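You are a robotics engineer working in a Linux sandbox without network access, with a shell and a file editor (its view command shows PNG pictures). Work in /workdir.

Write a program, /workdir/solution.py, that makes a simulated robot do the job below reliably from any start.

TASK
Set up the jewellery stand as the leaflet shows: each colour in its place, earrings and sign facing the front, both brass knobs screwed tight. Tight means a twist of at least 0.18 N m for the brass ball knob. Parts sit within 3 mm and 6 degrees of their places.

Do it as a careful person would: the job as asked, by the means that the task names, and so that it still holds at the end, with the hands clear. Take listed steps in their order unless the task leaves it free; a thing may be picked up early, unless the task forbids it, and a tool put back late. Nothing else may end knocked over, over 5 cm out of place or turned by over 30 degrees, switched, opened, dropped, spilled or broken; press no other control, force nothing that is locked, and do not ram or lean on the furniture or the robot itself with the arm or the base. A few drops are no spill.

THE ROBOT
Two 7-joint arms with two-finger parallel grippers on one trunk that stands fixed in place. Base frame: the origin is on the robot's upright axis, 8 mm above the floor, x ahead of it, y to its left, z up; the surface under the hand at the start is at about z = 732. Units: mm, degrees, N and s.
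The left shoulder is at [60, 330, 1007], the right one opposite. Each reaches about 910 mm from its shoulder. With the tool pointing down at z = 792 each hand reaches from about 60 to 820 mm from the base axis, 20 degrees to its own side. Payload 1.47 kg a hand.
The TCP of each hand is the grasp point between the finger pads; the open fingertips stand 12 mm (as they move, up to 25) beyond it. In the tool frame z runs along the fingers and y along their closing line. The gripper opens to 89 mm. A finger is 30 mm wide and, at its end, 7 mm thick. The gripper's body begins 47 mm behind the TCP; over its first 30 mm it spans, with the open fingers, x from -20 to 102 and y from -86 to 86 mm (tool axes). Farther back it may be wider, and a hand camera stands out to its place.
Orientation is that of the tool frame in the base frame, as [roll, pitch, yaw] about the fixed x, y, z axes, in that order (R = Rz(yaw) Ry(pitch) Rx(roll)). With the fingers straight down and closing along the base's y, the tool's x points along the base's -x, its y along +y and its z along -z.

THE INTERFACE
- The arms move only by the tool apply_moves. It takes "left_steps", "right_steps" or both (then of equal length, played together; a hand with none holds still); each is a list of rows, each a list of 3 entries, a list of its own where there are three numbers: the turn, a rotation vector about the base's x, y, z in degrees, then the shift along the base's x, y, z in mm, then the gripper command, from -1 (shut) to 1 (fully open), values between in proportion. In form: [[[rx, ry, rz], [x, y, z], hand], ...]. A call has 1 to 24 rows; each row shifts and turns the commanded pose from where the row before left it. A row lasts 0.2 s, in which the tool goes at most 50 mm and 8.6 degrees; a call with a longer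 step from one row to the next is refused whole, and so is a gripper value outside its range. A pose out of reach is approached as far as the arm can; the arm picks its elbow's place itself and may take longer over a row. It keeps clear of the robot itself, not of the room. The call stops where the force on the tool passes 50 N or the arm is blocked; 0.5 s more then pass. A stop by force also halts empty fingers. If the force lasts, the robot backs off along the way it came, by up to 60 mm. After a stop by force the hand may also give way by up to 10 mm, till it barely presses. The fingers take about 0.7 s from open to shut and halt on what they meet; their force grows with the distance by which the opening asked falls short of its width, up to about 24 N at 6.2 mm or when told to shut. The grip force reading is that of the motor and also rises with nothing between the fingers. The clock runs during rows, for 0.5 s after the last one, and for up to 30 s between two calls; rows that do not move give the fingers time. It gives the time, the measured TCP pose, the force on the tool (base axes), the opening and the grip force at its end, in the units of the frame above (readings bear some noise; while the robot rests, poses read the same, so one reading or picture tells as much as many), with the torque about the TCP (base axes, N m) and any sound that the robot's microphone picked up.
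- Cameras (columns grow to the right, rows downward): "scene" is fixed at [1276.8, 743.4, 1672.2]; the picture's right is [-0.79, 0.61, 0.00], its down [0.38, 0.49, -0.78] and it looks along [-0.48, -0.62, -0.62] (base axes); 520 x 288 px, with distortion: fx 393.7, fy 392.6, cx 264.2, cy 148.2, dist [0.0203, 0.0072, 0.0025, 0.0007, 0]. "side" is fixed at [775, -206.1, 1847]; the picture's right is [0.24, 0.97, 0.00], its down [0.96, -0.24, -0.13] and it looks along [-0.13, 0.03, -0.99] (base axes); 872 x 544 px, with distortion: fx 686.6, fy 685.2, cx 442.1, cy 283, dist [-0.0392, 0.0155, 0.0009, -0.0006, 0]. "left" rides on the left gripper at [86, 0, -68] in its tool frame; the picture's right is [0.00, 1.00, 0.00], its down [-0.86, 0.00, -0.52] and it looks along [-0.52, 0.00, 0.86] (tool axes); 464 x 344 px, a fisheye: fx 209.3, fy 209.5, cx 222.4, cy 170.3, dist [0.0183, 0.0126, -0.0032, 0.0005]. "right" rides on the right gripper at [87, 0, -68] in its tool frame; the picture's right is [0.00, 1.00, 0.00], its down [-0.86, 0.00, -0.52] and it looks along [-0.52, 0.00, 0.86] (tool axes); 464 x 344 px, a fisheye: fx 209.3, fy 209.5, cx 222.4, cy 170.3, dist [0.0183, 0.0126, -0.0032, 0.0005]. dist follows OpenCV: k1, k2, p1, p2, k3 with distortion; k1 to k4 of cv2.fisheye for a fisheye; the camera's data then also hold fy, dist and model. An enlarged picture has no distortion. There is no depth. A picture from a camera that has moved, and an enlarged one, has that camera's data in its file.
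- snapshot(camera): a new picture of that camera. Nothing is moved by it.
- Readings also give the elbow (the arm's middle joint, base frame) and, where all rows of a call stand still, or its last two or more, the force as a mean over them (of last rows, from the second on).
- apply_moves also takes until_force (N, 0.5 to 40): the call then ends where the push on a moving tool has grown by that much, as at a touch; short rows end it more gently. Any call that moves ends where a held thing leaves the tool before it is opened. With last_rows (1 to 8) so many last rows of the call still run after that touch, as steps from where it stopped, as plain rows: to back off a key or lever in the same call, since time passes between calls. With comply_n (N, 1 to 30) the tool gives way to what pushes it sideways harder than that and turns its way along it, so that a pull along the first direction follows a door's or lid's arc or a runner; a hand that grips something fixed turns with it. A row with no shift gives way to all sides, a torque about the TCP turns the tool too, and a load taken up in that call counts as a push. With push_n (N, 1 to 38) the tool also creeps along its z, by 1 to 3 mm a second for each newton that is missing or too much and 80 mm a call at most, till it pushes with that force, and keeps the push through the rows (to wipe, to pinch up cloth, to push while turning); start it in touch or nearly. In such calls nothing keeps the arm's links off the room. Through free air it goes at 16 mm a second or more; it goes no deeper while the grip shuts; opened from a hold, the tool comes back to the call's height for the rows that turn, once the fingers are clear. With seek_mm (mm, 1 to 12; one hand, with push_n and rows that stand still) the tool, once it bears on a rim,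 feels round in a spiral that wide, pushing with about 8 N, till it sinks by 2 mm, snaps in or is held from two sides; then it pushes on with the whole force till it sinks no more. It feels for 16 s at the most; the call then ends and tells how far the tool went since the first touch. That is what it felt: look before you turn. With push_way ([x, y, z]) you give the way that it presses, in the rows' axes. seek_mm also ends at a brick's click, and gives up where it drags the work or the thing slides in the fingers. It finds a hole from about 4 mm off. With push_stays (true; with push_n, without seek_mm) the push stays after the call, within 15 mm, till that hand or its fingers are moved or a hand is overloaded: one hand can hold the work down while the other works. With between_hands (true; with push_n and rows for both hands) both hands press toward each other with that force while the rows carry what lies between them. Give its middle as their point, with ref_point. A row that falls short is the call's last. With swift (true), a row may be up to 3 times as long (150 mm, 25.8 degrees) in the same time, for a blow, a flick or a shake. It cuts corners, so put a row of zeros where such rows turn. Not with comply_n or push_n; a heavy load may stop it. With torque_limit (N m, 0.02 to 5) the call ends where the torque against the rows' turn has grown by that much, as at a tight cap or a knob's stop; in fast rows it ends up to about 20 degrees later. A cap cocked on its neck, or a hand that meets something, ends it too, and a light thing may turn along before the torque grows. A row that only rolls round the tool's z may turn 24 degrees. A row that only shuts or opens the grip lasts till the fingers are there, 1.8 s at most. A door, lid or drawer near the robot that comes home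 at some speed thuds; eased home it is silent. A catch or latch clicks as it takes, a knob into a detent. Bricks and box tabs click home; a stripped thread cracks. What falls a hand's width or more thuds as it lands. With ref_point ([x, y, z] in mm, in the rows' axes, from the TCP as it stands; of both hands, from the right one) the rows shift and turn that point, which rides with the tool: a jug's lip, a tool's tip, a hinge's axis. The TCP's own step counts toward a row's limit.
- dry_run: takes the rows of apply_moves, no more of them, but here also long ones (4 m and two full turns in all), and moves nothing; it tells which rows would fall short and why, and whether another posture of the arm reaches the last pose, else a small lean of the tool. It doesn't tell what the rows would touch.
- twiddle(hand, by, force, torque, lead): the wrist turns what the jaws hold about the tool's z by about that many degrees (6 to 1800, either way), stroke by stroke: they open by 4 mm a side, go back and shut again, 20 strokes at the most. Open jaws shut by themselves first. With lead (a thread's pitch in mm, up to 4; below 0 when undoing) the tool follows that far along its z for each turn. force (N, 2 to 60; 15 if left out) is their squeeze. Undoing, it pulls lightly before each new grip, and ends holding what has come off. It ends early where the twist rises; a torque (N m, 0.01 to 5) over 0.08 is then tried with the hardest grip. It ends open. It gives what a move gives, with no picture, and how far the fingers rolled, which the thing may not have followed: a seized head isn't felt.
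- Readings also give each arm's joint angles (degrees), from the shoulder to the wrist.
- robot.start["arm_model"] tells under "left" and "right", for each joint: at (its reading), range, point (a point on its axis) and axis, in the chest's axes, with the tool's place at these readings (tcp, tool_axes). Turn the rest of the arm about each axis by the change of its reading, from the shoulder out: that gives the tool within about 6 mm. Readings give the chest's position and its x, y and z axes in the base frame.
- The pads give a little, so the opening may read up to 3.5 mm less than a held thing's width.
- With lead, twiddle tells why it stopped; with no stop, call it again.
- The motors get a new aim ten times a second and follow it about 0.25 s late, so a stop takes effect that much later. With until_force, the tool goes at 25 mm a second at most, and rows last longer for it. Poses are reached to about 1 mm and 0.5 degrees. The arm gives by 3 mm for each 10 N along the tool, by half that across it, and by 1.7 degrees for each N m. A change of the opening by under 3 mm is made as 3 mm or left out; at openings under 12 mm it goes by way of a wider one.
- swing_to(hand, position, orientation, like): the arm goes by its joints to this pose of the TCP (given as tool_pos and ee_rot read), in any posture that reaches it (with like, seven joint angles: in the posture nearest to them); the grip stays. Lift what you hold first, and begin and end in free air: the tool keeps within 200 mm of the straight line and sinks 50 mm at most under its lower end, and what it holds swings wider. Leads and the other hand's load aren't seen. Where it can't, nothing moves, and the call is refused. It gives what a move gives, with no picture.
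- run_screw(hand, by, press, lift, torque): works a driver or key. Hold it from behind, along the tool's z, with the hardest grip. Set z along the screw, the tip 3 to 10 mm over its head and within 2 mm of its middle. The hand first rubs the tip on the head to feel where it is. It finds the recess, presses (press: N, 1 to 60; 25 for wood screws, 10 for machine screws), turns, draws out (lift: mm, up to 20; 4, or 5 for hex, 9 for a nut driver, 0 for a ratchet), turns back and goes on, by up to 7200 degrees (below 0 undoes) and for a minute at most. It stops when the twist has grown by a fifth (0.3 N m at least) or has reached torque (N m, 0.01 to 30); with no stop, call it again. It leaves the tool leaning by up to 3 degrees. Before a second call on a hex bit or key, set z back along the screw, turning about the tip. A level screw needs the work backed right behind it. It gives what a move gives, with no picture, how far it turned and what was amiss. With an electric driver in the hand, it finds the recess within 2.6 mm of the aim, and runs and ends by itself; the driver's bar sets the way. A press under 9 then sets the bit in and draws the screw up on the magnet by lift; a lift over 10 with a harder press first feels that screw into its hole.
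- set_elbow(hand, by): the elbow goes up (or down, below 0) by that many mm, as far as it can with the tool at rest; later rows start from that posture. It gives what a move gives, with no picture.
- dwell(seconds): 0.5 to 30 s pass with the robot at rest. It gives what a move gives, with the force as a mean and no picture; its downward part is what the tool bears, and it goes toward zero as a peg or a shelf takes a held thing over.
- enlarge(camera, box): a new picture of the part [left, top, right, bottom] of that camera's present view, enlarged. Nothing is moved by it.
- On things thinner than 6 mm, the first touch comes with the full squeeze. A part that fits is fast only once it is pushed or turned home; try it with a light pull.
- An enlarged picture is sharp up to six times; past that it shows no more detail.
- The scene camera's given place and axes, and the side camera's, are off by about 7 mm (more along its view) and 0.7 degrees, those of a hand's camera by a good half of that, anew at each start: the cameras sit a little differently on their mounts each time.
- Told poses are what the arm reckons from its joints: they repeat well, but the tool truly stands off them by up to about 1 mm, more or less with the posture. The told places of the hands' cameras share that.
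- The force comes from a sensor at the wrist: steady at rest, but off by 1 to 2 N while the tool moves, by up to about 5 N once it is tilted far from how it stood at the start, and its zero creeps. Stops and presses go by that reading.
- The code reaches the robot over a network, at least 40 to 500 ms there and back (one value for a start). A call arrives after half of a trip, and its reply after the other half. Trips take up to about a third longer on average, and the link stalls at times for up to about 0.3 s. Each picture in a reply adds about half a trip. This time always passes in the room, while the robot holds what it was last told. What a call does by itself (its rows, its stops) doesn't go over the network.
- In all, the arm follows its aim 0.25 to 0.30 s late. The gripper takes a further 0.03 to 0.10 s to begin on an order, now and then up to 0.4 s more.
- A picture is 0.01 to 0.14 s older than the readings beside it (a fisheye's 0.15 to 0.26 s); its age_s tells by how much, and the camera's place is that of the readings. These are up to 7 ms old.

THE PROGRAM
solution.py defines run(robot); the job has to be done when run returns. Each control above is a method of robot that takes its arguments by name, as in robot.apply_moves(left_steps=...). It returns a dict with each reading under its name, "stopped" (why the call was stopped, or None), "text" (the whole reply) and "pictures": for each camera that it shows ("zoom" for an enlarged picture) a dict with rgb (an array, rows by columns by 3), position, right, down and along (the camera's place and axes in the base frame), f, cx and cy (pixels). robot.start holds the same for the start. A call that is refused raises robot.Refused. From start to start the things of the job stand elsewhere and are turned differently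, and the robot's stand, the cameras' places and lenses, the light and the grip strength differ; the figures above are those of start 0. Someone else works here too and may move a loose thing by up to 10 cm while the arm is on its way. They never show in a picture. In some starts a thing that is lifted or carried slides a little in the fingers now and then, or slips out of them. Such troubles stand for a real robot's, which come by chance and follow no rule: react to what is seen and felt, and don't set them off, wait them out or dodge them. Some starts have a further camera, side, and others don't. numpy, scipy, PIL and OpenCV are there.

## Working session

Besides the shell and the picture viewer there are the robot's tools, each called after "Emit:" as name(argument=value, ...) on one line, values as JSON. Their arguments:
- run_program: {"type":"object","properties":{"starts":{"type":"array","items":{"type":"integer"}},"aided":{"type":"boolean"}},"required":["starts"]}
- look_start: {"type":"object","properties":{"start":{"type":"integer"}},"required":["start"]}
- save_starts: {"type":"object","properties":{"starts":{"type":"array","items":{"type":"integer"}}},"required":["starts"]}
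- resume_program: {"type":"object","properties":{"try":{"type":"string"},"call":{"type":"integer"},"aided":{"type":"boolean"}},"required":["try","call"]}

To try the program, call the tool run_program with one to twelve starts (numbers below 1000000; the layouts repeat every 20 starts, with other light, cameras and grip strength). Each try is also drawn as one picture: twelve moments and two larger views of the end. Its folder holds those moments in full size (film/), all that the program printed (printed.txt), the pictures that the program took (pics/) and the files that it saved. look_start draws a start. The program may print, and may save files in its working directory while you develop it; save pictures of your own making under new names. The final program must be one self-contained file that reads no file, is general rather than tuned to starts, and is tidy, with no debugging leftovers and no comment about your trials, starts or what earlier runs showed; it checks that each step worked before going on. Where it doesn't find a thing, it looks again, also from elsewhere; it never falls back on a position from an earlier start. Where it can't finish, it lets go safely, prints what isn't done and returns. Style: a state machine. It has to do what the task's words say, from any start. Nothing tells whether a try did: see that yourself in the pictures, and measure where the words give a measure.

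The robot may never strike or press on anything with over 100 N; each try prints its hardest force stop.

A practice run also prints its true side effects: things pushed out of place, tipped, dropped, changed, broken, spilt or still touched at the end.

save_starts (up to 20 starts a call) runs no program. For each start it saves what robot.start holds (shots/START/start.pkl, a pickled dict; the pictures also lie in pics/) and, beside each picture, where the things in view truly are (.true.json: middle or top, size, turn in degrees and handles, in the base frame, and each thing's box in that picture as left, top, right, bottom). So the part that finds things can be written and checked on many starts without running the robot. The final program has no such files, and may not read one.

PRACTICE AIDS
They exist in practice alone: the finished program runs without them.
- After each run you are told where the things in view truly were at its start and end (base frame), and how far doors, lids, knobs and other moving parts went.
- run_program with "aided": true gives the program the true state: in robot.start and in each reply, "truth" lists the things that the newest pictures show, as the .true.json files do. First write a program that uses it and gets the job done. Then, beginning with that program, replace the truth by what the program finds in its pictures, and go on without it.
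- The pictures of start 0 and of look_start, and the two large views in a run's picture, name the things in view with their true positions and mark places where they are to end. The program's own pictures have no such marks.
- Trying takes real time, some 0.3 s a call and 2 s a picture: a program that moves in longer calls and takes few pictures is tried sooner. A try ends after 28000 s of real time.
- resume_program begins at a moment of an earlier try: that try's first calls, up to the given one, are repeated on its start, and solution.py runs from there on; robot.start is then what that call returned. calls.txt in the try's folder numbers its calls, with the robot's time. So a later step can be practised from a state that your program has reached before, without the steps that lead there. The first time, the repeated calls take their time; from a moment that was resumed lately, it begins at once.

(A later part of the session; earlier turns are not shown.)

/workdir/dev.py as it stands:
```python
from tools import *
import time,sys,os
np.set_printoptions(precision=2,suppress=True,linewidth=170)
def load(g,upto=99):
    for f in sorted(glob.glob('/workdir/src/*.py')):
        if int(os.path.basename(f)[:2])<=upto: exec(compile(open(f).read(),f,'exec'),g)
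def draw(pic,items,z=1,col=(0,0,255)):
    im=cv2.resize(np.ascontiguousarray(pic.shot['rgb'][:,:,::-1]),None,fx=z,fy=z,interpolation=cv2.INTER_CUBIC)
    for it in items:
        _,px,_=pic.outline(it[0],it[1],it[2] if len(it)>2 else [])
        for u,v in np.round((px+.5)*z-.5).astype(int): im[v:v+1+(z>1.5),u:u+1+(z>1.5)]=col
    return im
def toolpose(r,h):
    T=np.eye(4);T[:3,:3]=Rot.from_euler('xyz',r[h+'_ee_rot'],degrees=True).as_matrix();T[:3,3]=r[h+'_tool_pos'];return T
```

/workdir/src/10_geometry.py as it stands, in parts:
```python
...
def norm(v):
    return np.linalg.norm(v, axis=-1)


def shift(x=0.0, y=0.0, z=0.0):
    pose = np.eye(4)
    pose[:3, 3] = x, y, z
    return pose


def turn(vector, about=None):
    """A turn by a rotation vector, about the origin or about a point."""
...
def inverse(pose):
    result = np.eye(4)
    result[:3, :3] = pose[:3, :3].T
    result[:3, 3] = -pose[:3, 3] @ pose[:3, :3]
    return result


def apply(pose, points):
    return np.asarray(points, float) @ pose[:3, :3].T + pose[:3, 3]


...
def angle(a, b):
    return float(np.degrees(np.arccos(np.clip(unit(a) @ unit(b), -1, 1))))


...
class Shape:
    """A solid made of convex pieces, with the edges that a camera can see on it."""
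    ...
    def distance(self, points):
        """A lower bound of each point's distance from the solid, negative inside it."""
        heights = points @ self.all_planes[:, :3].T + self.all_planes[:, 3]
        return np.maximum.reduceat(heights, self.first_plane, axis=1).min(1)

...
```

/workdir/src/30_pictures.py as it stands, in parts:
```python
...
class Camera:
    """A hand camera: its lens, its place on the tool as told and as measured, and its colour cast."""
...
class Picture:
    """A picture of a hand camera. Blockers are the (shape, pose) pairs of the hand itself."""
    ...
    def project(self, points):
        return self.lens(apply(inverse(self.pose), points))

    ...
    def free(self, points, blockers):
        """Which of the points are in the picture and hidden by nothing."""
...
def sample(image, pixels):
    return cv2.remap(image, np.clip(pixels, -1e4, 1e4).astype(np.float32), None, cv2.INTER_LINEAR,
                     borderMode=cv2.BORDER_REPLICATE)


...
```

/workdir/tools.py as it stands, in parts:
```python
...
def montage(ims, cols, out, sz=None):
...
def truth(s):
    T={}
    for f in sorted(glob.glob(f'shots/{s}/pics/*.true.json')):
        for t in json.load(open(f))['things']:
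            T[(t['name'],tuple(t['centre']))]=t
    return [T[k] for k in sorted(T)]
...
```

```bash
cd /workdir && cat m5.py m6.py m7.py; ls runs; python3 -c "
import pickle
S=pickle.load(open('shots/2/start.pkl','rb'))
for k,v in S.items():
    if k not in('pictures',): print(k,v)
"
```

```text
from dev import *
load(globals())
S=pickle.load(open('shots/0/start.pkl','rb'))
cams={h:Camera(S['pictures'][h],toolpose(S,h)) for h in('left','right')}
L=pickle.load(open('shapes.pkl','rb'))
for l in L: l['P']=Picture(l['pic'],cams[l['cam']],l['read'][l['cam']+'_grip_width'])
pics=lambda t:[l['P'] for l in L if l['tag']==t]
def plinth(d=(17.1,6.15,53.7,43.5,6.75,61.8,122,-66,75,-4,60,70,106,95,150)):
    s=Shape(2.5).box((-d[13],d[13]),(-d[14],d[14]),(0,24),edges=False)
    s.loop([[-d[13],-d[14],24],[d[13],-d[14],24],[d[13],d[14],24],[-d[13],d[14],24]],6.1)
    for y in(-d[6],d[6]): s.oblong(d[7],y,24,d[0],d[0])
    for y in(-d[8],0,d[8]): s.oblong(d[9],y,24,d[1],d[2])
    for y in(-1,0,1): s.oblong(d[10],-40+y*d[11],24,d[3],d[3])
    return s.oblong(d[10],d[12],24,d[4],d[5])
def delta(v): return shift(*v[:3])@turn(v[3:6])
def calib(cam,P,sh,T0):
    for it in range(2):
        M=cam.mount
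        def po(p): return lambda v: p.pose@inverse(delta(v))@inverse(p.pose)@shift(*v[6:9])@T0@turn(Z*v[9])
        v=adjust([(p,sh,po(p),[]) for p in P],[5,5,5,1,1,1,5,5,5,2],10 if it==0 else 1.6)
        cam.mount=M@delta(v);T0=shift(*v[6:9])@T0@turn(Z*v[9]);print(v)
    print(T0[:3,3],heading(T0[:3,0]),cam.mount[:3,3]);return T0
PL=plinth();T0=calib(cams['right'],pics('plinth'),PL,shift(666,-87,732)@turn(Z*-2))
if __name__=='__main__':
  for p in pics('plinth')+pics('plinthfish'):
    T=fit([p],PL,T0,[],2.5,5,2);print(T[:3,3]-T0[:3,3],turn_between(T0,T),edge_support(p,PL,T,[]),fit([p],PL,T0,[],2.5,5)[:3,3]-T0[:3,3],p.grain)
TL=Shape(5).box((-110,110),(-135,135),(0,16))
T1=calib(cams['left'],pics('trayL'),TL,shift(656,243,732)@turn(Z*-2))
def shapefit(make,d,T,P,blk=[],sp=(3,3,.01,.01,.01,5),per=0.4,reach=2.5,dsp=2.):
    d=np.array(d,float);nd=len(d);x=np.zeros(nd+6+3*len(P));sig=np.r_[np.ones(nd)*dsp,sp,[per]*3*len(P)]
    Ts=T if isinstance(T,list) else [T]*len(P)
    po=lambda x,i:shift(*(x[nd:nd+3]+x[nd+6+3*i:nd+9+3*i]))@Ts[i]@turn(x[nd+3:nd+6])
    for w in [w for w in(4,4,2.5,2.5,1.6,1.6,1,1,.7,.7,.5,.5,.4,.4) if w<=reach]:
        A=np.diag(sig**-2.);b=-x*sig**-2.
        shs=[make(d+x[:nd]+e) for e in np.r_[np.zeros((1,nd)),1e-4*np.eye(nd)]]
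        for i,p in enumerate(P):
            Tc=inverse(p.pose)@po(x,i);eye=inverse(Tc)[:3,3]
            sh=[s(p) if callable(s) else s for s in shs]
            pts,px,n=p.outline(sh[0],po(x,i),blk)
            if not len(pts): continue
            al=[s.edges(eye)[0] for s in sh];idx=np.array([np.argmin(norm(al[0]-q)) for q in pts])
            span=max(1.5,w*p.scale(apply(po(x,i),pts.mean(0))));off,cl=p.edges_near(px,n,span)
            tr=cl*np.exp(-.5*(off/(.5*span))**2);be=np.arange(len(pts)),tr.argmax(1)
            J=np.zeros((len(x),len(pts)))
            for k in range(len(x)):
                e=np.zeros(len(x));e[k]=1e-4
                q=al[k+1][idx] if k<nd and len(al[k+1])==len(al[0]) else pts
                J[k]=((p.project(apply(po(x+e,i),q))-px)*n).sum(1)/1e-4
            W=J*tr[be]/max(1,.5*span)**2;A+=W@J.T;b+=W@off[be]
        x+=np.linalg.solve(A,b)
    sh=make(d+x[:nd]);print(make.__name__,d+x[:nd],'pose',Ts[0][:3,3]+x[nd:nd+3],x[nd+3:nd+6],np.abs(x[nd+6:]).max())
    return [draw(p,[(sh(p) if callable(sh) else sh,po(x,i),blk)]) for i,p in enumerate(P)]
if __name__=='__main__':
    ims=[]
    def tray(d):
        s=Shape(2).box((-d[0],d[0]),(-d[1],d[1]),(0,d[2]),spacing=6.1)
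        for y in (d[3],d[3]+d[4],d[3]+2*d[4]): s.rim(d[5],d[2],d[6],y)
        return s
    TR=shift(651,-450,732)@turn(-2*Z);TR=fit(pics('trayR'),tray([100,150,16,0,55,4.5,-68]),TR,[],10,.01)
    ims+=shapefit(tray,[100,150,16,0,55,4.5,-68],TR,pics('trayR'))[:1]
    blk=[(tray([100,150,16,0,55,4.5,-68]),TR),(TL,T1)]
    def bridge(d):
        s=Shape(1.5).box((-d[0],d[0]),(-d[1],d[1]),(-d[2],0),spacing=4.1)
        for y in(-d[3],d[3]): s.rim(d[4],0,0,y)
        for y in(-d[5],0): s.rim(d[6],0,0,y)
        return s
    ims+=shapefit(bridge,[21,140,12,122,4.2,62,4.4],shift(711,-453,768)@turn(-2*Z),pics('bridge'),sp=(3,3,3,.01,.01,5))[:1]
    def cone(d): return Shape(1.03).lathe((d[0],d[1]),(d[0],d[2])).lathe((d[3],d[2]),(d[4],d[5]))
    ims+=shapefit(cone,[12.5,9,21,8.5,3,53],shift(517,-538,732),pics('cone'))[:2]
    def post(d): return Shape(1.03).box((-d[0],d[0]),(-d[0],d[0]),(0,d[1])).lathe((d[2],d[1]),(d[2],d[3]))
    ims+=shapefit(post,[7,88,3,107],shift(581,-504,737)@turn(-2*Z),pics('post')[:5],blk,sp=(3,3,.01,1,1,5))[3:5]
    def knob(d):
        a=np.radians(np.arange(-50,81,13))
        return Shape(1.03).lathe((d[0],0),(d[0],d[1])).lathe((d[2],d[1]),(d[2],d[3])).lathe(*zip(d[4]*np.cos(a),d[5]+d[4]*np.sin(a)),rims=())
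    K=pics('knob');print(K[0].at_height([(1834-1680)*464/280,76*464/280],759),K[1].at_height([83*464/280,(392-280)*464/280],759))
    c=K[2].at_height([(477-280)*464/280,(409-280)*464/280],759);print(c)
    ims+=shapefit(knob,[11,11,7,15,7,21],shift(c[0],c[1],748),K)[:2]
    def ring(d):
        s=Shape(1.03)
        o,i=circle(d[0],0,20),circle(d[1]+.15,0,20)
        for k in range(20): q=np.array([o[k-1],o[k],i[k-1],i[k]]);s.piece(np.r_[q,q+d[2]*Z])
        return s.rim(d[0],0).rim(d[0],d[2]).rim(d[1],0).rim(d[1],d[2])
    ims+=shapefit(ring,[11,9,8],shift(650,247,748),pics('ring'),reach=1.6)[:2]
    def card(d): return Shape(1.53).box((-d[0],d[0]),(-d[1],d[1]),(0,d[2]))
    ims+=shapefit(card,[1.2,25,64],shift(584,245,737)@turn(-2*Z),pics('card'),blk,sp=(3,3,.01,.5,3,5))[:2]
    def sign(d): return Shape(1.53).box((-d[0],d[0]),(-d[1],d[1]),(0,d[2])).loop([[d[0],-d[3],d[4]],[d[0],d[3],d[4]],[d[0],d[3],d[5]],[d[0],-d[3],d[5]]])
    ims+=shapefit(sign,[1.5,29,44,26.5,15,41.5],T1@shift(-13,87,5),pics('sign'),blk,sp=(3,3,.01,.5,3,5),reach=4)[:2]
    def pad(d): return Shape(1.53).box((-d[0],d[0]),(-d[0],d[0]),(0,d[1]))
    ims+=shapefit(pad,[20,16],shift(724,241,748)@turn(-2*Z),pics('pad'))[:2]
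    montage(ims,4,'v/a.png')
from m5 import *
ims=[]
blk=[(TL,T1)]
def sign(d): return Shape(1.53).box((-d[0],d[0]),(-d[1],d[1]),(0,d[2])).loop([[d[0],-d[3],d[4]],[d[0],d[3],d[4]],[d[0],d[3],d[5]],[d[0],-d[3],d[5]]])
ims+=shapefit(sign,[1.5,29,52,26,17,49],shift(647.3,329,737.5)@turn(-2*Z)@turn(Y),pics('sign'),blk,sp=(3,3,.01,.5,3,5),reach=1.6)[:1]
def fing(d):
    def mk(p):
        s=Shape(1.03);t=finger_tip(p.opening);h=p.opening/2+d[1]
        for side in(-1,1):
            for w,tt,y0,y1,r in((d[2],t,2,d[3],3),(d[4],t-d[0],0,2,2)):
                a=np.radians([0,30,60,90]);q=np.c_[w-r+r*np.cos(a),tt-r+r*np.sin(a)];q=np.r_[q,q*[-1,1],[[w,t-38],[-w,t-38]]]
                s.piece([[x,side*(h+y),z] for x,z in q for y in(y0,y1)])
            s.line([-d[4],side*h,t-32],[-d[4],side*h,t-4.6]).line([-12.2,side*h,t-d[0]],[12.2,side*h,t-d[0]]).line([d[2],side*(h+d[3]),t-18],[d[2],side*(h+d[3]),t-4.6])
            k=3*(1-.7071);s.line([d[2]-k,side*(h+2.5),t-k],[d[2]-k,side*(h+6.5),t-k],.41)
            s.line([d[5],side*(h+d[6]),t-28],[d[5],side*(h+d[6]),t-12.2])
        return s
    return mk
F=pics('fing')
ims+=shapefit(fing,[1,0,16,7,15,7,12.5],[p.tool@shift(1,0,-1.8) for p in F],F,None,sp=(2,2,2,.5,.5,.5),per=.01,reach=1.6,dsp=.3)[2:6]
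print(F[0].tool[:3,3],F[0].tool[:3,:3])
montage(ims[:4],4,'v/a.png')
from dev import *
load(globals())
NAMES={'post':'post','bridge':'bridge','cone':'cone','wide':'ring','card':'card','pad':'pad'}
def tpose(t):
    k=[v for n,v in NAMES.items() if n in t['name']]
    if not k: return None,None
    k=k[0];c=t['centre'];return k,shift(c[0],c[1],t['foot_top_z'][0])@turn(Z*(t['yaw']-90))@shift(-3.3 if k=='card' else 0)
out={}
for f in sorted(glob.glob('data/*.pkl')):
    L=pickle.load(open(f,'rb'));S=L[-1]['start'];T=L[-1]['truth']
    pl=[t for t in T if 'plinth' in t['name']][0];P=shift(*pl['centre'])@shift(z=-12)@turn(Z*(pl['yaw']%180-90))
    for h in('left','right'):
        cam=Camera(S['pictures'][h],toolpose(S,h))
        get=lambda t:[Picture(l['pic'],cam) for l in L[:-1] if l['tag']==t and l['cam']==h]
        p=get('plinth')[0];Q=fit([p],PLINTH,P,[],10,10,1);cam.mount=inverse(p.tool)@P@inverse(Q)@p.pose
        med=lambda p,X:np.median(sample(p.rgb,p.project(X)[None])[0],0)
        g=np.mgrid[110:200:10,-150:150:10,0:1].reshape(3,-1).T;tab=med(p,apply(P,g))
        g=np.mgrid[-90:-20:10,-100:100:10,24:25].reshape(3,-1).T;out.setdefault('plinth',[]).append(med(p,apply(P,g))/tab*tab[1])
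        for p in get('areazoom')+get('areazoom2'):
            sgn=1 if h=='left' else -1
            g=np.mgrid[130:170:10,250:400:10,0:1].reshape(3,-1).T*[1,sgn,1];t2=med(p,apply(P,g));out.setdefault('table',[]).append(t2/tab*tab[1]);out.setdefault('rawtable',[]).append(t2/[.8,1,.77])
            g=np.mgrid[-50:30:10,260:400:10,16:17].reshape(3,-1).T*[1,sgn,1];out.setdefault('tray',[]).append(med(p,apply(P,g))/tab*tab[1])
            for t in T:
                k,W=tpose(t)
                if k is None or t['tilt']>3 or (h=='left')!=(k in('ring','card','pad')): continue
                sh=SHAPES[k];r=np.random.default_rng(0).uniform(sh.cloud.min(0),sh.cloud.max(0),(3000,3));r=r[sh.distance(r)<-.8][:40]
                X_=apply(W,r);ok=p.free(X_,[(Shape().box((0,2000),(-900,900),(0,P[2,3]+16),edges=False),np.eye(4))])
                if ok.sum()>5: out.setdefault(t['name'],[]).extend(sample(p.rgb,p.project(X_[ok])[None])[0]/tab*tab[1])
for k,v in out.items():
    v=np.array(v,np.float32)*np.float32([.8,1,.77]);hsv=cv2.cvtColor(v[None],cv2.COLOR_RGB2HSV)[0];m=np.degrees(np.angle((np.exp(1j*np.radians(hsv[:,0]))*hsv[:,1]).mean()))
    hsv[:,0]=(hsv[:,0]-m+180)%360-180+m
    print(f'{k:22}',*[np.percentile(hsv[:,i],[2,15,50,85,98]).round(2 if i==1 else 0) for i in range(3)])
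002_start1
003_start2
004_start2
005_start20
005_start21
005_start26
005_start35
006_start42
006_start43
006_start44
006_start45
006_start47
006_start48
006_start49
006_start50
006_start51
006_start52
006_start53
006_start54
007_start56
007_start57
007_start58
007_start59
008_start0
stopped None
text time: 0.0
left_tool_pos: [491.8, 24.7, 1066.1]
left_ee_rot: [-180.0, -0.1, 179.8]
left_force: [0.1, -0.1, -0.1]
left_wrist_torque: [0.01, 0.01, 0.0]
left_grip_width: 88.8
left_grasp_force: 0.0
left_joint angles: [12.4, 11.0, 25.9, 88.4, -4.8, 81.8, -141.7]
left_elbow: [155.0, 286.1, 1286.2]
right_tool_pos: [270.6, -670.2, 1037.8]
right_ee_rot: [180.0, 0.0, -180.0]
right_force: [-0.1, 0.2, 0.2]
right_wrist_torque: [-0.01, -0.03, 0.0]
right_grip_width: 88.8
right_grasp_force: 0.1
right_joint angles: [-35.3, -16.3, -20.1, 121.0, -5.8, 74.5, 126.9]
right_elbow: [21.0, -323.9, 1302.0]
chest position: [-0.1, -0.1, 1006.8]
chest axes: [[1.0, -0.0001, 0.0], [0.0001, 1.0, 0.0], [0.0, 0.0, 1.0]]
time 0.0
left_tool_pos [491.8, 24.7, 1066.1]
left_ee_rot [-180.0, -0.1, 179.8]
left_force [0.1, -0.1, -0.1]
left_wrist_torque [0.01, 0.01, 0.0]
left_grip_width 88.8
left_grasp_force 0.0
left_joint angles [12.4, 11.0, 25.9, 88.4, -4.8, 81.8, -141.7]
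left_elbow [155.0, 286.1, 1286.2]
right_tool_pos [270.6, -670.2, 1037.8]
right_ee_rot [180.0, 0.0, -180.0]
right_force [-0.1, 0.2, 0.2]
right_wrist_torque [-0.01, -0.03, 0.0]
right_grip_width 88.8
right_grasp_force 0.1
right_joint angles [-35.3, -16.3, -20.1, 121.0, -5.8, 74.5, 126.9]
right_elbow [21.0, -323.9, 1302.0]
chest position [-0.1, -0.1, 1006.8]
chest axes [[1.0, -0.0001, 0.0], [0.0001, 1.0, 0.0], [0.0, 0.0, 1.0]]
arm_model {'left': {'at': [12.42, 11.02, 25.87, 88.35, -4.77, 81.77, -141.65], 'range': [[-175.0, 175.0], [-116.0, 118.0], [-175.0, 175.0], [-3.0, 181.0], [-175.0, 175.0], [-95.0, 178.0], [-175.0, 175.0]], 'point': [[60.0, 330.0, 0.0], [60.0, 330.0, 0.0], [114.7, 317.9, 287.6], [155.1, 285.6, 278.6], [432.8, 72.4, 305.7], [432.8, 72.4, 305.7], [492.1, 25.0, 208.7]], 'axis': [[0.0, 0.0, -1.0], [0.2151, 0.9766, 0.0], [-0.1868, 0.0411, -0.9815], [0.6119, 0.7866, -0.0834], [-0.7737, 0.6171, 0.1438], [0.6234, 0.7819, -0.0012], [0.0012, 0.0006, 1.0]], 'slides': [False, False, False, False, False, False, False], 'tcp': [491.9, 24.9, 58.9], 'tool_axes': [[-1.0, 0.0038, 0.0012], [0.0038, 1.0, -0.0006], [-0.0012, -0.0006, -1.0]]}, 'right': {'at': [-35.32, -16.33, -20.09, 121.0, -5.76, 74.48, 126.87], 'range': [[-175.0, 175.0], [-116.0, 118.0], [-175.0, 175.0], [-3.0, 181.0], [-175.0, 175.0], [-95.0, 178.0], [-175.0, 175.0]], 'point': [[60.0, -330.0, 0.0], [60.0, -330.0, 0.0], [-7.2, -282.4, 281.2], [20.9, -324.4, 295.0], [225.2, -609.6, 277.6], [225.2, -609.6, 277.6], [270.8, -670.3, 180.6]], 'axis': [[0.0, 0.0, 1.0], [0.5781, 0.8159, 0.0], [-0.2295, 0.1626, 0.9596], [0.812, 0.5757, 0.0966], [0.5782, -0.7707, -0.2678], [0.7999, 0.6002, -0.0001], [-0.0002, 0.0002, -1.0]], 'slides': [False, False, False, False, False, False, False], 'tcp': [270.7, -670.3, 30.8], 'tool_axes':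 [[-1.0, -0.0001, 0.0002], [-0.0001, 1.0, 0.0002], [-0.0002, 0.0002, -1.0]]}}
```

View /workdir/start0/pics/000_side.png

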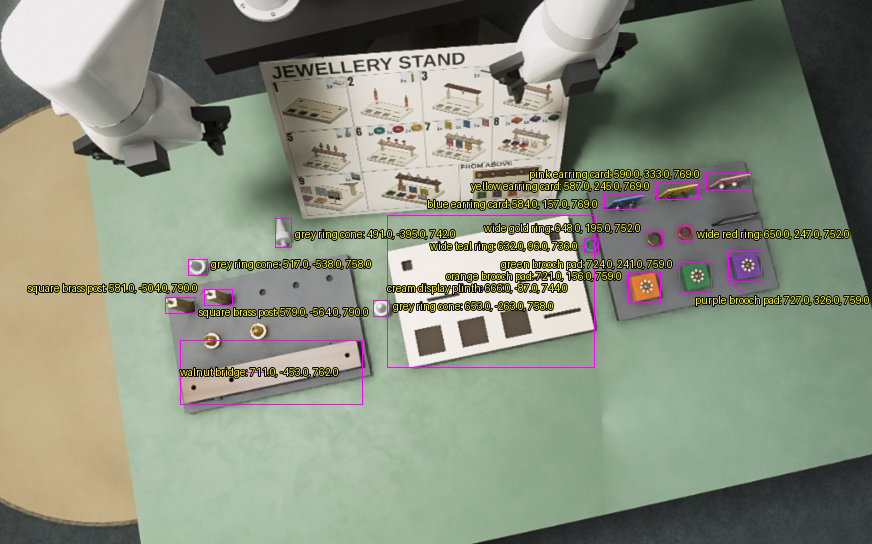

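View /workdir/start0/pics/000_scene.png

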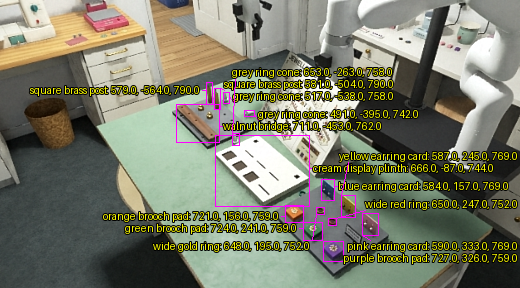

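```bash
cd /workdir && cat > m8.py <<'EOF'
from dev import *
load(globals())
for s in range(20):
    T=truth(s)
    pl=[t for t in T if 'plinth' in t['name']][0];P=shift(*pl['centre'])@shift(z=-12)@turn(Z*(pl['yaw']%180-90))
    o=f"{s:2} pl {pl['centre']} {pl['yaw']%180-90:3} "
    for y in (-122,122):
        p=apply(P,[-66,y,0]); o+=' %d/%d'%(norm(p[:2]-[60,-330]),norm(p[:2]-[60,330]))
    for t in T:
        if 'cone' in t['name'] or 'teal' in t['name']:
            c=apply(inverse(P),t['centre']);o+=f" | {t['name'][5:9]} {c.round().astype(int)} t{t['tilt']}"
    print(o)
print(json.dumps(truth(0)[:4]))
print(json.load(open('shots/0/pics/000_scene.true.json')).keys())
EOF
python3 m8.py
```

```text
 0 pl [666.0, -87.0, 744.0] -2.0  549/758 656/618 | ring [-164 -314   10] t106 | ring [-133 -456   26] t0 | ring [  -7 -176   26] t0 | teal [-40 182   4] t0
 1 pl [709.0, 45.0, 759.0] 11.0  654/737 739/588 | ring [-174 -339   10] t106 | ring [-124 -250   27] t0 | ring [  -9 -494   27] t0 | teal [-21 199  11] t90
 2 pl [734.0, -105.0, 754.0] -2.0  612/819 704/686 | ring [-137 -394   26] t0 | ring [-133 -294   10] t106 | ring [ -76 -194   26] t0 | teal [-44 219  20] t0
 3 pl [702.0, 24.0, 748.0] 14.0  645/750 713/585 | ring [-126 -330   10] t106 | ring [ -38 -214   33] t0 | ring [ -91 -460   26] t0 | teal [  3 251  20] t0
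 4 pl [668.0, -72.0, 743.0] 6.0  570/767 647/602 | ring [-147 -190   10] t106 | ring [-113 -308   27] t0 | ring [ -59 -270   34] t0 | teal [-24 228  21] t0
 5 pl [654.0, -16.0, 754.0] -8.0  550/686 703/586 | ring [ -82 -449   10] t106 | ring [ -95 -262   26] t0 | ring [  35 -548   10] t106 | teal [-21 240  20] t0
 6 pl [744.0, 31.0, 759.0] 9.0  678/769 762/628 | ring [-180 -281   10] t106 | ring [-173 -401   10] t106 | ring [ -74 -177   10] t104 | teal [-42 185  11] t50
 7 pl [687.0, -4.0, 753.0] -3.0  592/715 725/604 | ring [ -77 -396   27] t0 | ring [ -30 -337   34] t0 | ring [  27 -544   11] t106 | teal [-32 234  21] t0
 8 pl [723.0, 135.0, 750.0] 8.0  699/695 818/586 | ring [-116 -179   26] t0 | ring [-131 -438   26] t0 | ring [ -35 -514   26] t0 | teal [-17 186  11] t54
 9 pl [676.0, -119.0, 748.0] -9.0  541/771 664/652 | ring [-128 -356   10] t106 | ring [ -78 -217   26] t0 | ring [ -31 -258   33] t0 | teal [ 27 257  20] t0
10 pl [670.0, -35.0, 745.0] 4.0  577/739 675/590 | ring [-123 -181   26] t0 | ring [-131 -320   26] t0 | ring [ -81 -284   33] t0 | teal [-46 230  20] t0
11 pl [641.0, -117.0, 747.0] -16.0  497/729 652/633 | ring [-113 -431   11] t106 | ring [-112 -370   11] t106 | ring [ -76 -193   11] t106 | teal [ 25 225  21] t0
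12 pl [731.0, 106.0, 747.0] 0.0  681/696 823/613 | ring [-129 -373   26] t0 | ring [-109 -195   26] t0 | ring [ -26 -541   10] t106 | teal [-13 195   4] t0
13 pl [696.0, 158.0, 747.0] 8.0  688/660 816/556 | ring [-133 -431   26] t0 | ring [ -74 -179   26] t0 | ring [ -50 -514   26] t0 | teal [-29 205  20] t0
14 pl [699.0, 192.0, 751.0] 13.0  716/660 831/548 | ring [-131 -305   26] t0 | ring [-103 -224   10] t106 | ring [-108 -460   26] t0 | teal [ 39 226  20] t0
15 pl [700.0, 42.0, 745.0] 6.0  635/719 742/587 | ring [-117 -218   11] t101 | ring [-115 -254   10] t106 | ring [-122 -399   10] t106 | teal [-19 247  21] t0
16 pl [677.0, 51.0, 757.0] -2.0  606/676 750/576 | ring [-137 -464   27] t0 | ring [-134 -391   27] t0 | ring [ -86 -167   20] t59 | teal [-27 230  21] t0
17 pl [715.0, 22.0, 761.0] 11.0  651/755 729/601 | ring [-127 -313   26] t0 | ring [-128 -381   26] t0 | ring [-105 -513   26] t0 | teal [-27 230  20] t0
18 pl [694.0, -108.0, 760.0] -4.0  569/788 673/655 | ring [-133 -468   26] t0 | ring [ -96 -177   26] t0 | ring [ -83 -286   33] t0 | teal [-27 230  20] t0
19 pl [678.0, -31.0, 748.0] 0.0  579/733 694/601 | ring [ -99 -279   10] t106 | ring [ -93 -199   26] t0 | ring [ -88 -326   10] t106 | teal [  7 233  20] t0
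[{"name": "blue earring card", "centre": [584.0, 157.0, 769.0], "size": [50.0, 9.0, 64.0], "yaw": 88.0, "tilt": 1, "foot_top_z": [736.0, 801.0], "box": [604, 194, 645, 209]}, {"name": "cream display plinth", "centre": [666.0, -87.0, 744.0], "size": [300.0, 190.0, 24.0], "yaw": 88.0, "tilt": 0, "foot_top_z": [732.0, 756.0], "box": [387, 215, 594, 367]}, {"name": "green brooch pad", "centre": [724.0, 241.0, 759.0], "size": [40.0, 40.0, 23.0], "yaw": 88.0, "tilt": 0, "foot_top_z": [748.0, 771.0], "box": [679, 262, 711, 292]}, {"name": "grey ring cone", "centre": [491.0, -395.0, 742.0], "size": [25.0, 25.0, 53.0], "yaw": 37.0, "tilt": 106, "foot_top_z": [720.0, 763.0], "box": [275, 218, 291, 247]}]
dict_keys(['time_s', 'things'])
```

```bash
cd /workdir && cat > m9.py <<'EOF'
from dev import *
ims=[]
for s in (26,56):
    L=pickle.load(open(f'data/{s}.pkl','rb'))
    for l in L[:-1]:
        if l['tag'] in('survey','areazoom','areazoom2'): ims.append(l['pic']['rgb'][:,:,::-1])
montage(ims,6,'v/a.png',(330,330))
EOF
python3 m9.py
```

```text
(no output)
```

View /workdir/v/a.png

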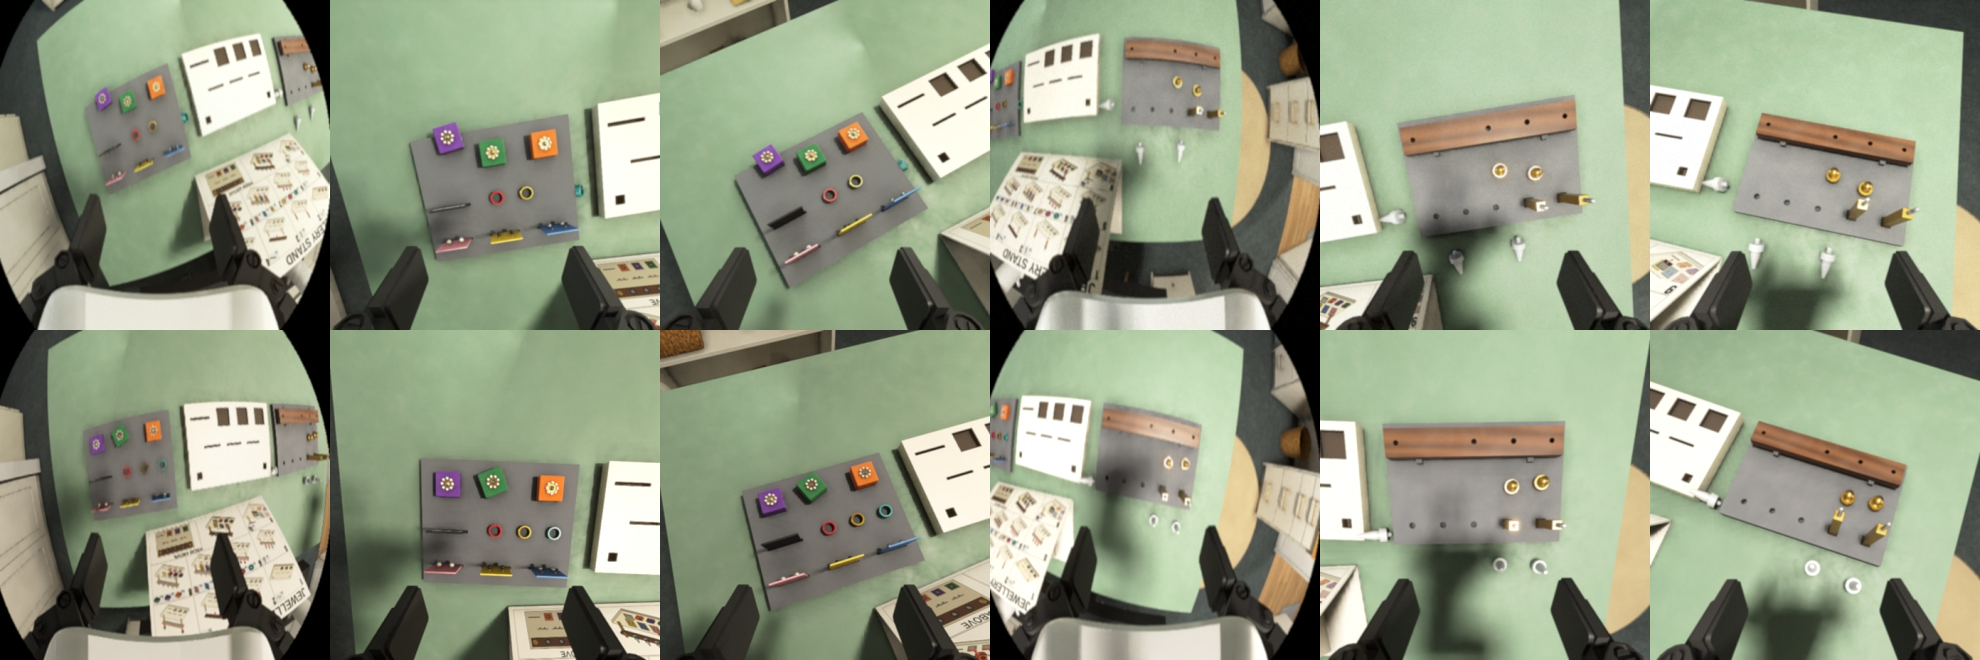

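```bash
cd /workdir && cat > m7.py <<'EOF'
from dev import *
load(globals())
NAMES={'post':'post','bridge':'bridge','cone':'cone','wide':'ring','card':'card','pad':'pad'}
def tpose(t):
    k=[v for n,v in NAMES.items() if n in t['name']]
    if not k: return None,None
    k=k[0];c=t['centre'];return k,shift(c[0],c[1],t['foot_top_z'][0])@turn(Z*(t['yaw']-90))@shift(-3.3 if k=='card' else 0)
out={}
for f in sorted(glob.glob('data/*.pkl')):
    L=pickle.load(open(f,'rb'));S=L[-1]['start'];T=L[-1]['truth']
    pl=[t for t in T if 'plinth' in t['name']][0];P=shift(*pl['centre'])@shift(z=-12)@turn(Z*(pl['yaw']%180-90))
    for h in('left','right'):
        cam=Camera(S['pictures'][h],toolpose(S,h))
        get=lambda t:[Picture(l['pic'],cam) for l in L[:-1] if l['tag']==t and l['cam']==h]
        p=get('plinth')[0];Q=fit([p],PLINTH,P,[],10,10,1);cam.mount=inverse(p.tool)@P@inverse(Q)@p.pose
        med=lambda p,X:np.median(sample(p.rgb,p.project(X)[None])[0],0)
        sgn=1 if h=='left' else -1
        g=np.mgrid[-50:30:10,260:400:10,16:17].reshape(3,-1).T*[1,sgn,1];tab=med(get('survey')[0],apply(P,g));out.setdefault('rawtray',[]).append(tab)
        g=np.mgrid[-90:-20:10,-100:100:10,24:25].reshape(3,-1).T;out.setdefault('plinth',[]).append(med(p,apply(P,g))/tab*tab[1])
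        for p in get('areazoom')+get('areazoom2'):
            g=np.mgrid[130:170:10,250:400:10,0:1].reshape(3,-1).T*[1,sgn,1];t2=med(p,apply(P,g));out.setdefault('table',[]).append(t2/tab*tab[1])
            g=np.mgrid[-200:-110:10,280:400:10,0:1].reshape(3,-1).T*[1,sgn,1];t2=med(p,apply(P,g));out.setdefault('tableback',[]).append(t2/tab*tab[1])
            g=np.mgrid[-50:30:10,260:400:10,16:17].reshape(3,-1).T*[1,sgn,1];out.setdefault('tray',[]).append(med(p,apply(P,g))/tab*tab[1])
            for t in T:
                k,W=tpose(t)
                if k is None or t['tilt']>3 or (h=='left')!=(k in('ring','card','pad')): continue
                sh=SHAPES[k];W=fit([p],sh,W,[],2.5,.1);r=np.random.default_rng(0).uniform(sh.cloud.min(0),sh.cloud.max(0),(3000,3));r=r[sh.distance(r)<-.8][:40]
                X_=apply(W,r);ok=p.free(X_,[(Shape().box((0,2000),(-900,900),(0,P[2,3]+16),edges=False),np.eye(4))])
                if ok.sum()>5: out.setdefault(t['name'],[]).extend(sample(p.rgb,p.project(X_[ok])[None])[0]/tab*tab[1])
for k,v in out.items():
    v=np.array(v,np.float32);hsv=cv2.cvtColor(v[None],cv2.COLOR_RGB2HSV)[0];m=np.degrees(np.angle((np.exp(1j*np.radians(hsv[:,0]))*hsv[:,1]).mean()))
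    hsv[:,0]=(hsv[:,0]-m+180)%360-180+m
    print(f'{k:22}',*[np.percentile(hsv[:,i],[2,15,50,85,98]).round(2 if i==1 else 0) for i in range(3)])
EOF
python3 m7.py
```

```text
rawtray                [-162. -143.  -40.   31.   57.] [0.01 0.02 0.06 0.09 0.13] [ 95. 115. 132. 165. 181.]
plinth                 [ 30.  40.  50.  75. 160.] [0.02 0.04 0.06 0.11 0.15] [207. 221. 236. 253. 259.]
table                  [ 24.  84. 118. 124. 188.] [0.03 0.13 0.16 0.19 0.51] [115. 148. 172. 201. 219.]
tableback              [107. 109. 114. 119. 128.] [0.13 0.15 0.16 0.18 0.2 ] [ 74.  98. 154. 182. 208.]
tray                   [-339. -301. -180. -113.  -77.] [0.   0.   0.01 0.01 0.03] [ 97. 112. 129. 154. 171.]
wide gold ring         [38. 40. 46. 54. 60.] [0.19 0.4  0.49 0.57 0.75] [ 56. 111. 166. 188. 207.]
pink earring card      [-17.  -8.  -3.  14.  44.] [0.05 0.16 0.3  0.36 0.41] [ 73.  97. 134. 190. 224.]
green brooch pad       [ 38.  44. 131. 133. 135.] [0.12 0.22 0.45 0.5  0.53] [ 59. 106. 129. 171. 213.]
wide red ring          [-3. -2. -1. -0.  1.] [0.35 0.45 0.54 0.59 0.65] [ 93. 132. 152. 170. 186.]
blue earring card      [-299. -150. -147. -143. -112.] [0.02 0.14 0.41 0.5  0.54] [ 55.  72.  96. 162. 200.]
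purple brooch pad      [-90. -87. -86.  35.  44.] [0.07 0.19 0.51 0.54 0.56] [ 74. 121. 147. 171. 211.]
yellow earring card    [35. 44. 47. 52. 57.] [0.08 0.47 0.64 0.73 0.78] [ 47.  78. 120. 189. 219.]
orange brooch pad      [20. 23. 26. 39. 52.] [0.19 0.33 0.73 0.77 0.8 ] [ 93. 145. 205. 228. 247.]
square brass post      [ 33.  37.  41.  48. 108.] [0.03 0.13 0.42 0.54 0.61] [ 67.  86. 108. 219. 254.]
walnut bridge          [21. 22. 23. 24. 25.] [0.3  0.38 0.45 0.5  0.54] [ 57. 123. 146. 171. 193.]
grey ring cone         [ 39.  72. 107. 143. 195.] [0.01 0.02 0.03 0.06 0.09] [ 88. 139. 177. 219. 251.]
wide teal ring         [112. 169. 176. 181. 189.] [0.05 0.11 0.25 0.45 0.65] [ 40.  91. 158. 191. 211.]
```

```bash
cd /workdir && cat > m9.py <<'EOF'
from dev import *
L=pickle.load(open('shapes.pkl','rb'))
ims=[l['pic']['rgb'][:,:,::-1] for l in L if l['tag'] in('card','sign','knob','trayR')]+[l['pic']['rgb'][:,:,::-1] for l in L if l['tag'] in('pad',)][:1]+[l['pic']['rgb'][:,:,::-1] for l in L if l['tag'] in('post',)][3:6]
montage(ims,6,'v/a.png',(320,320))
EOF
python3 m9.py
```

```text
(no output)
```

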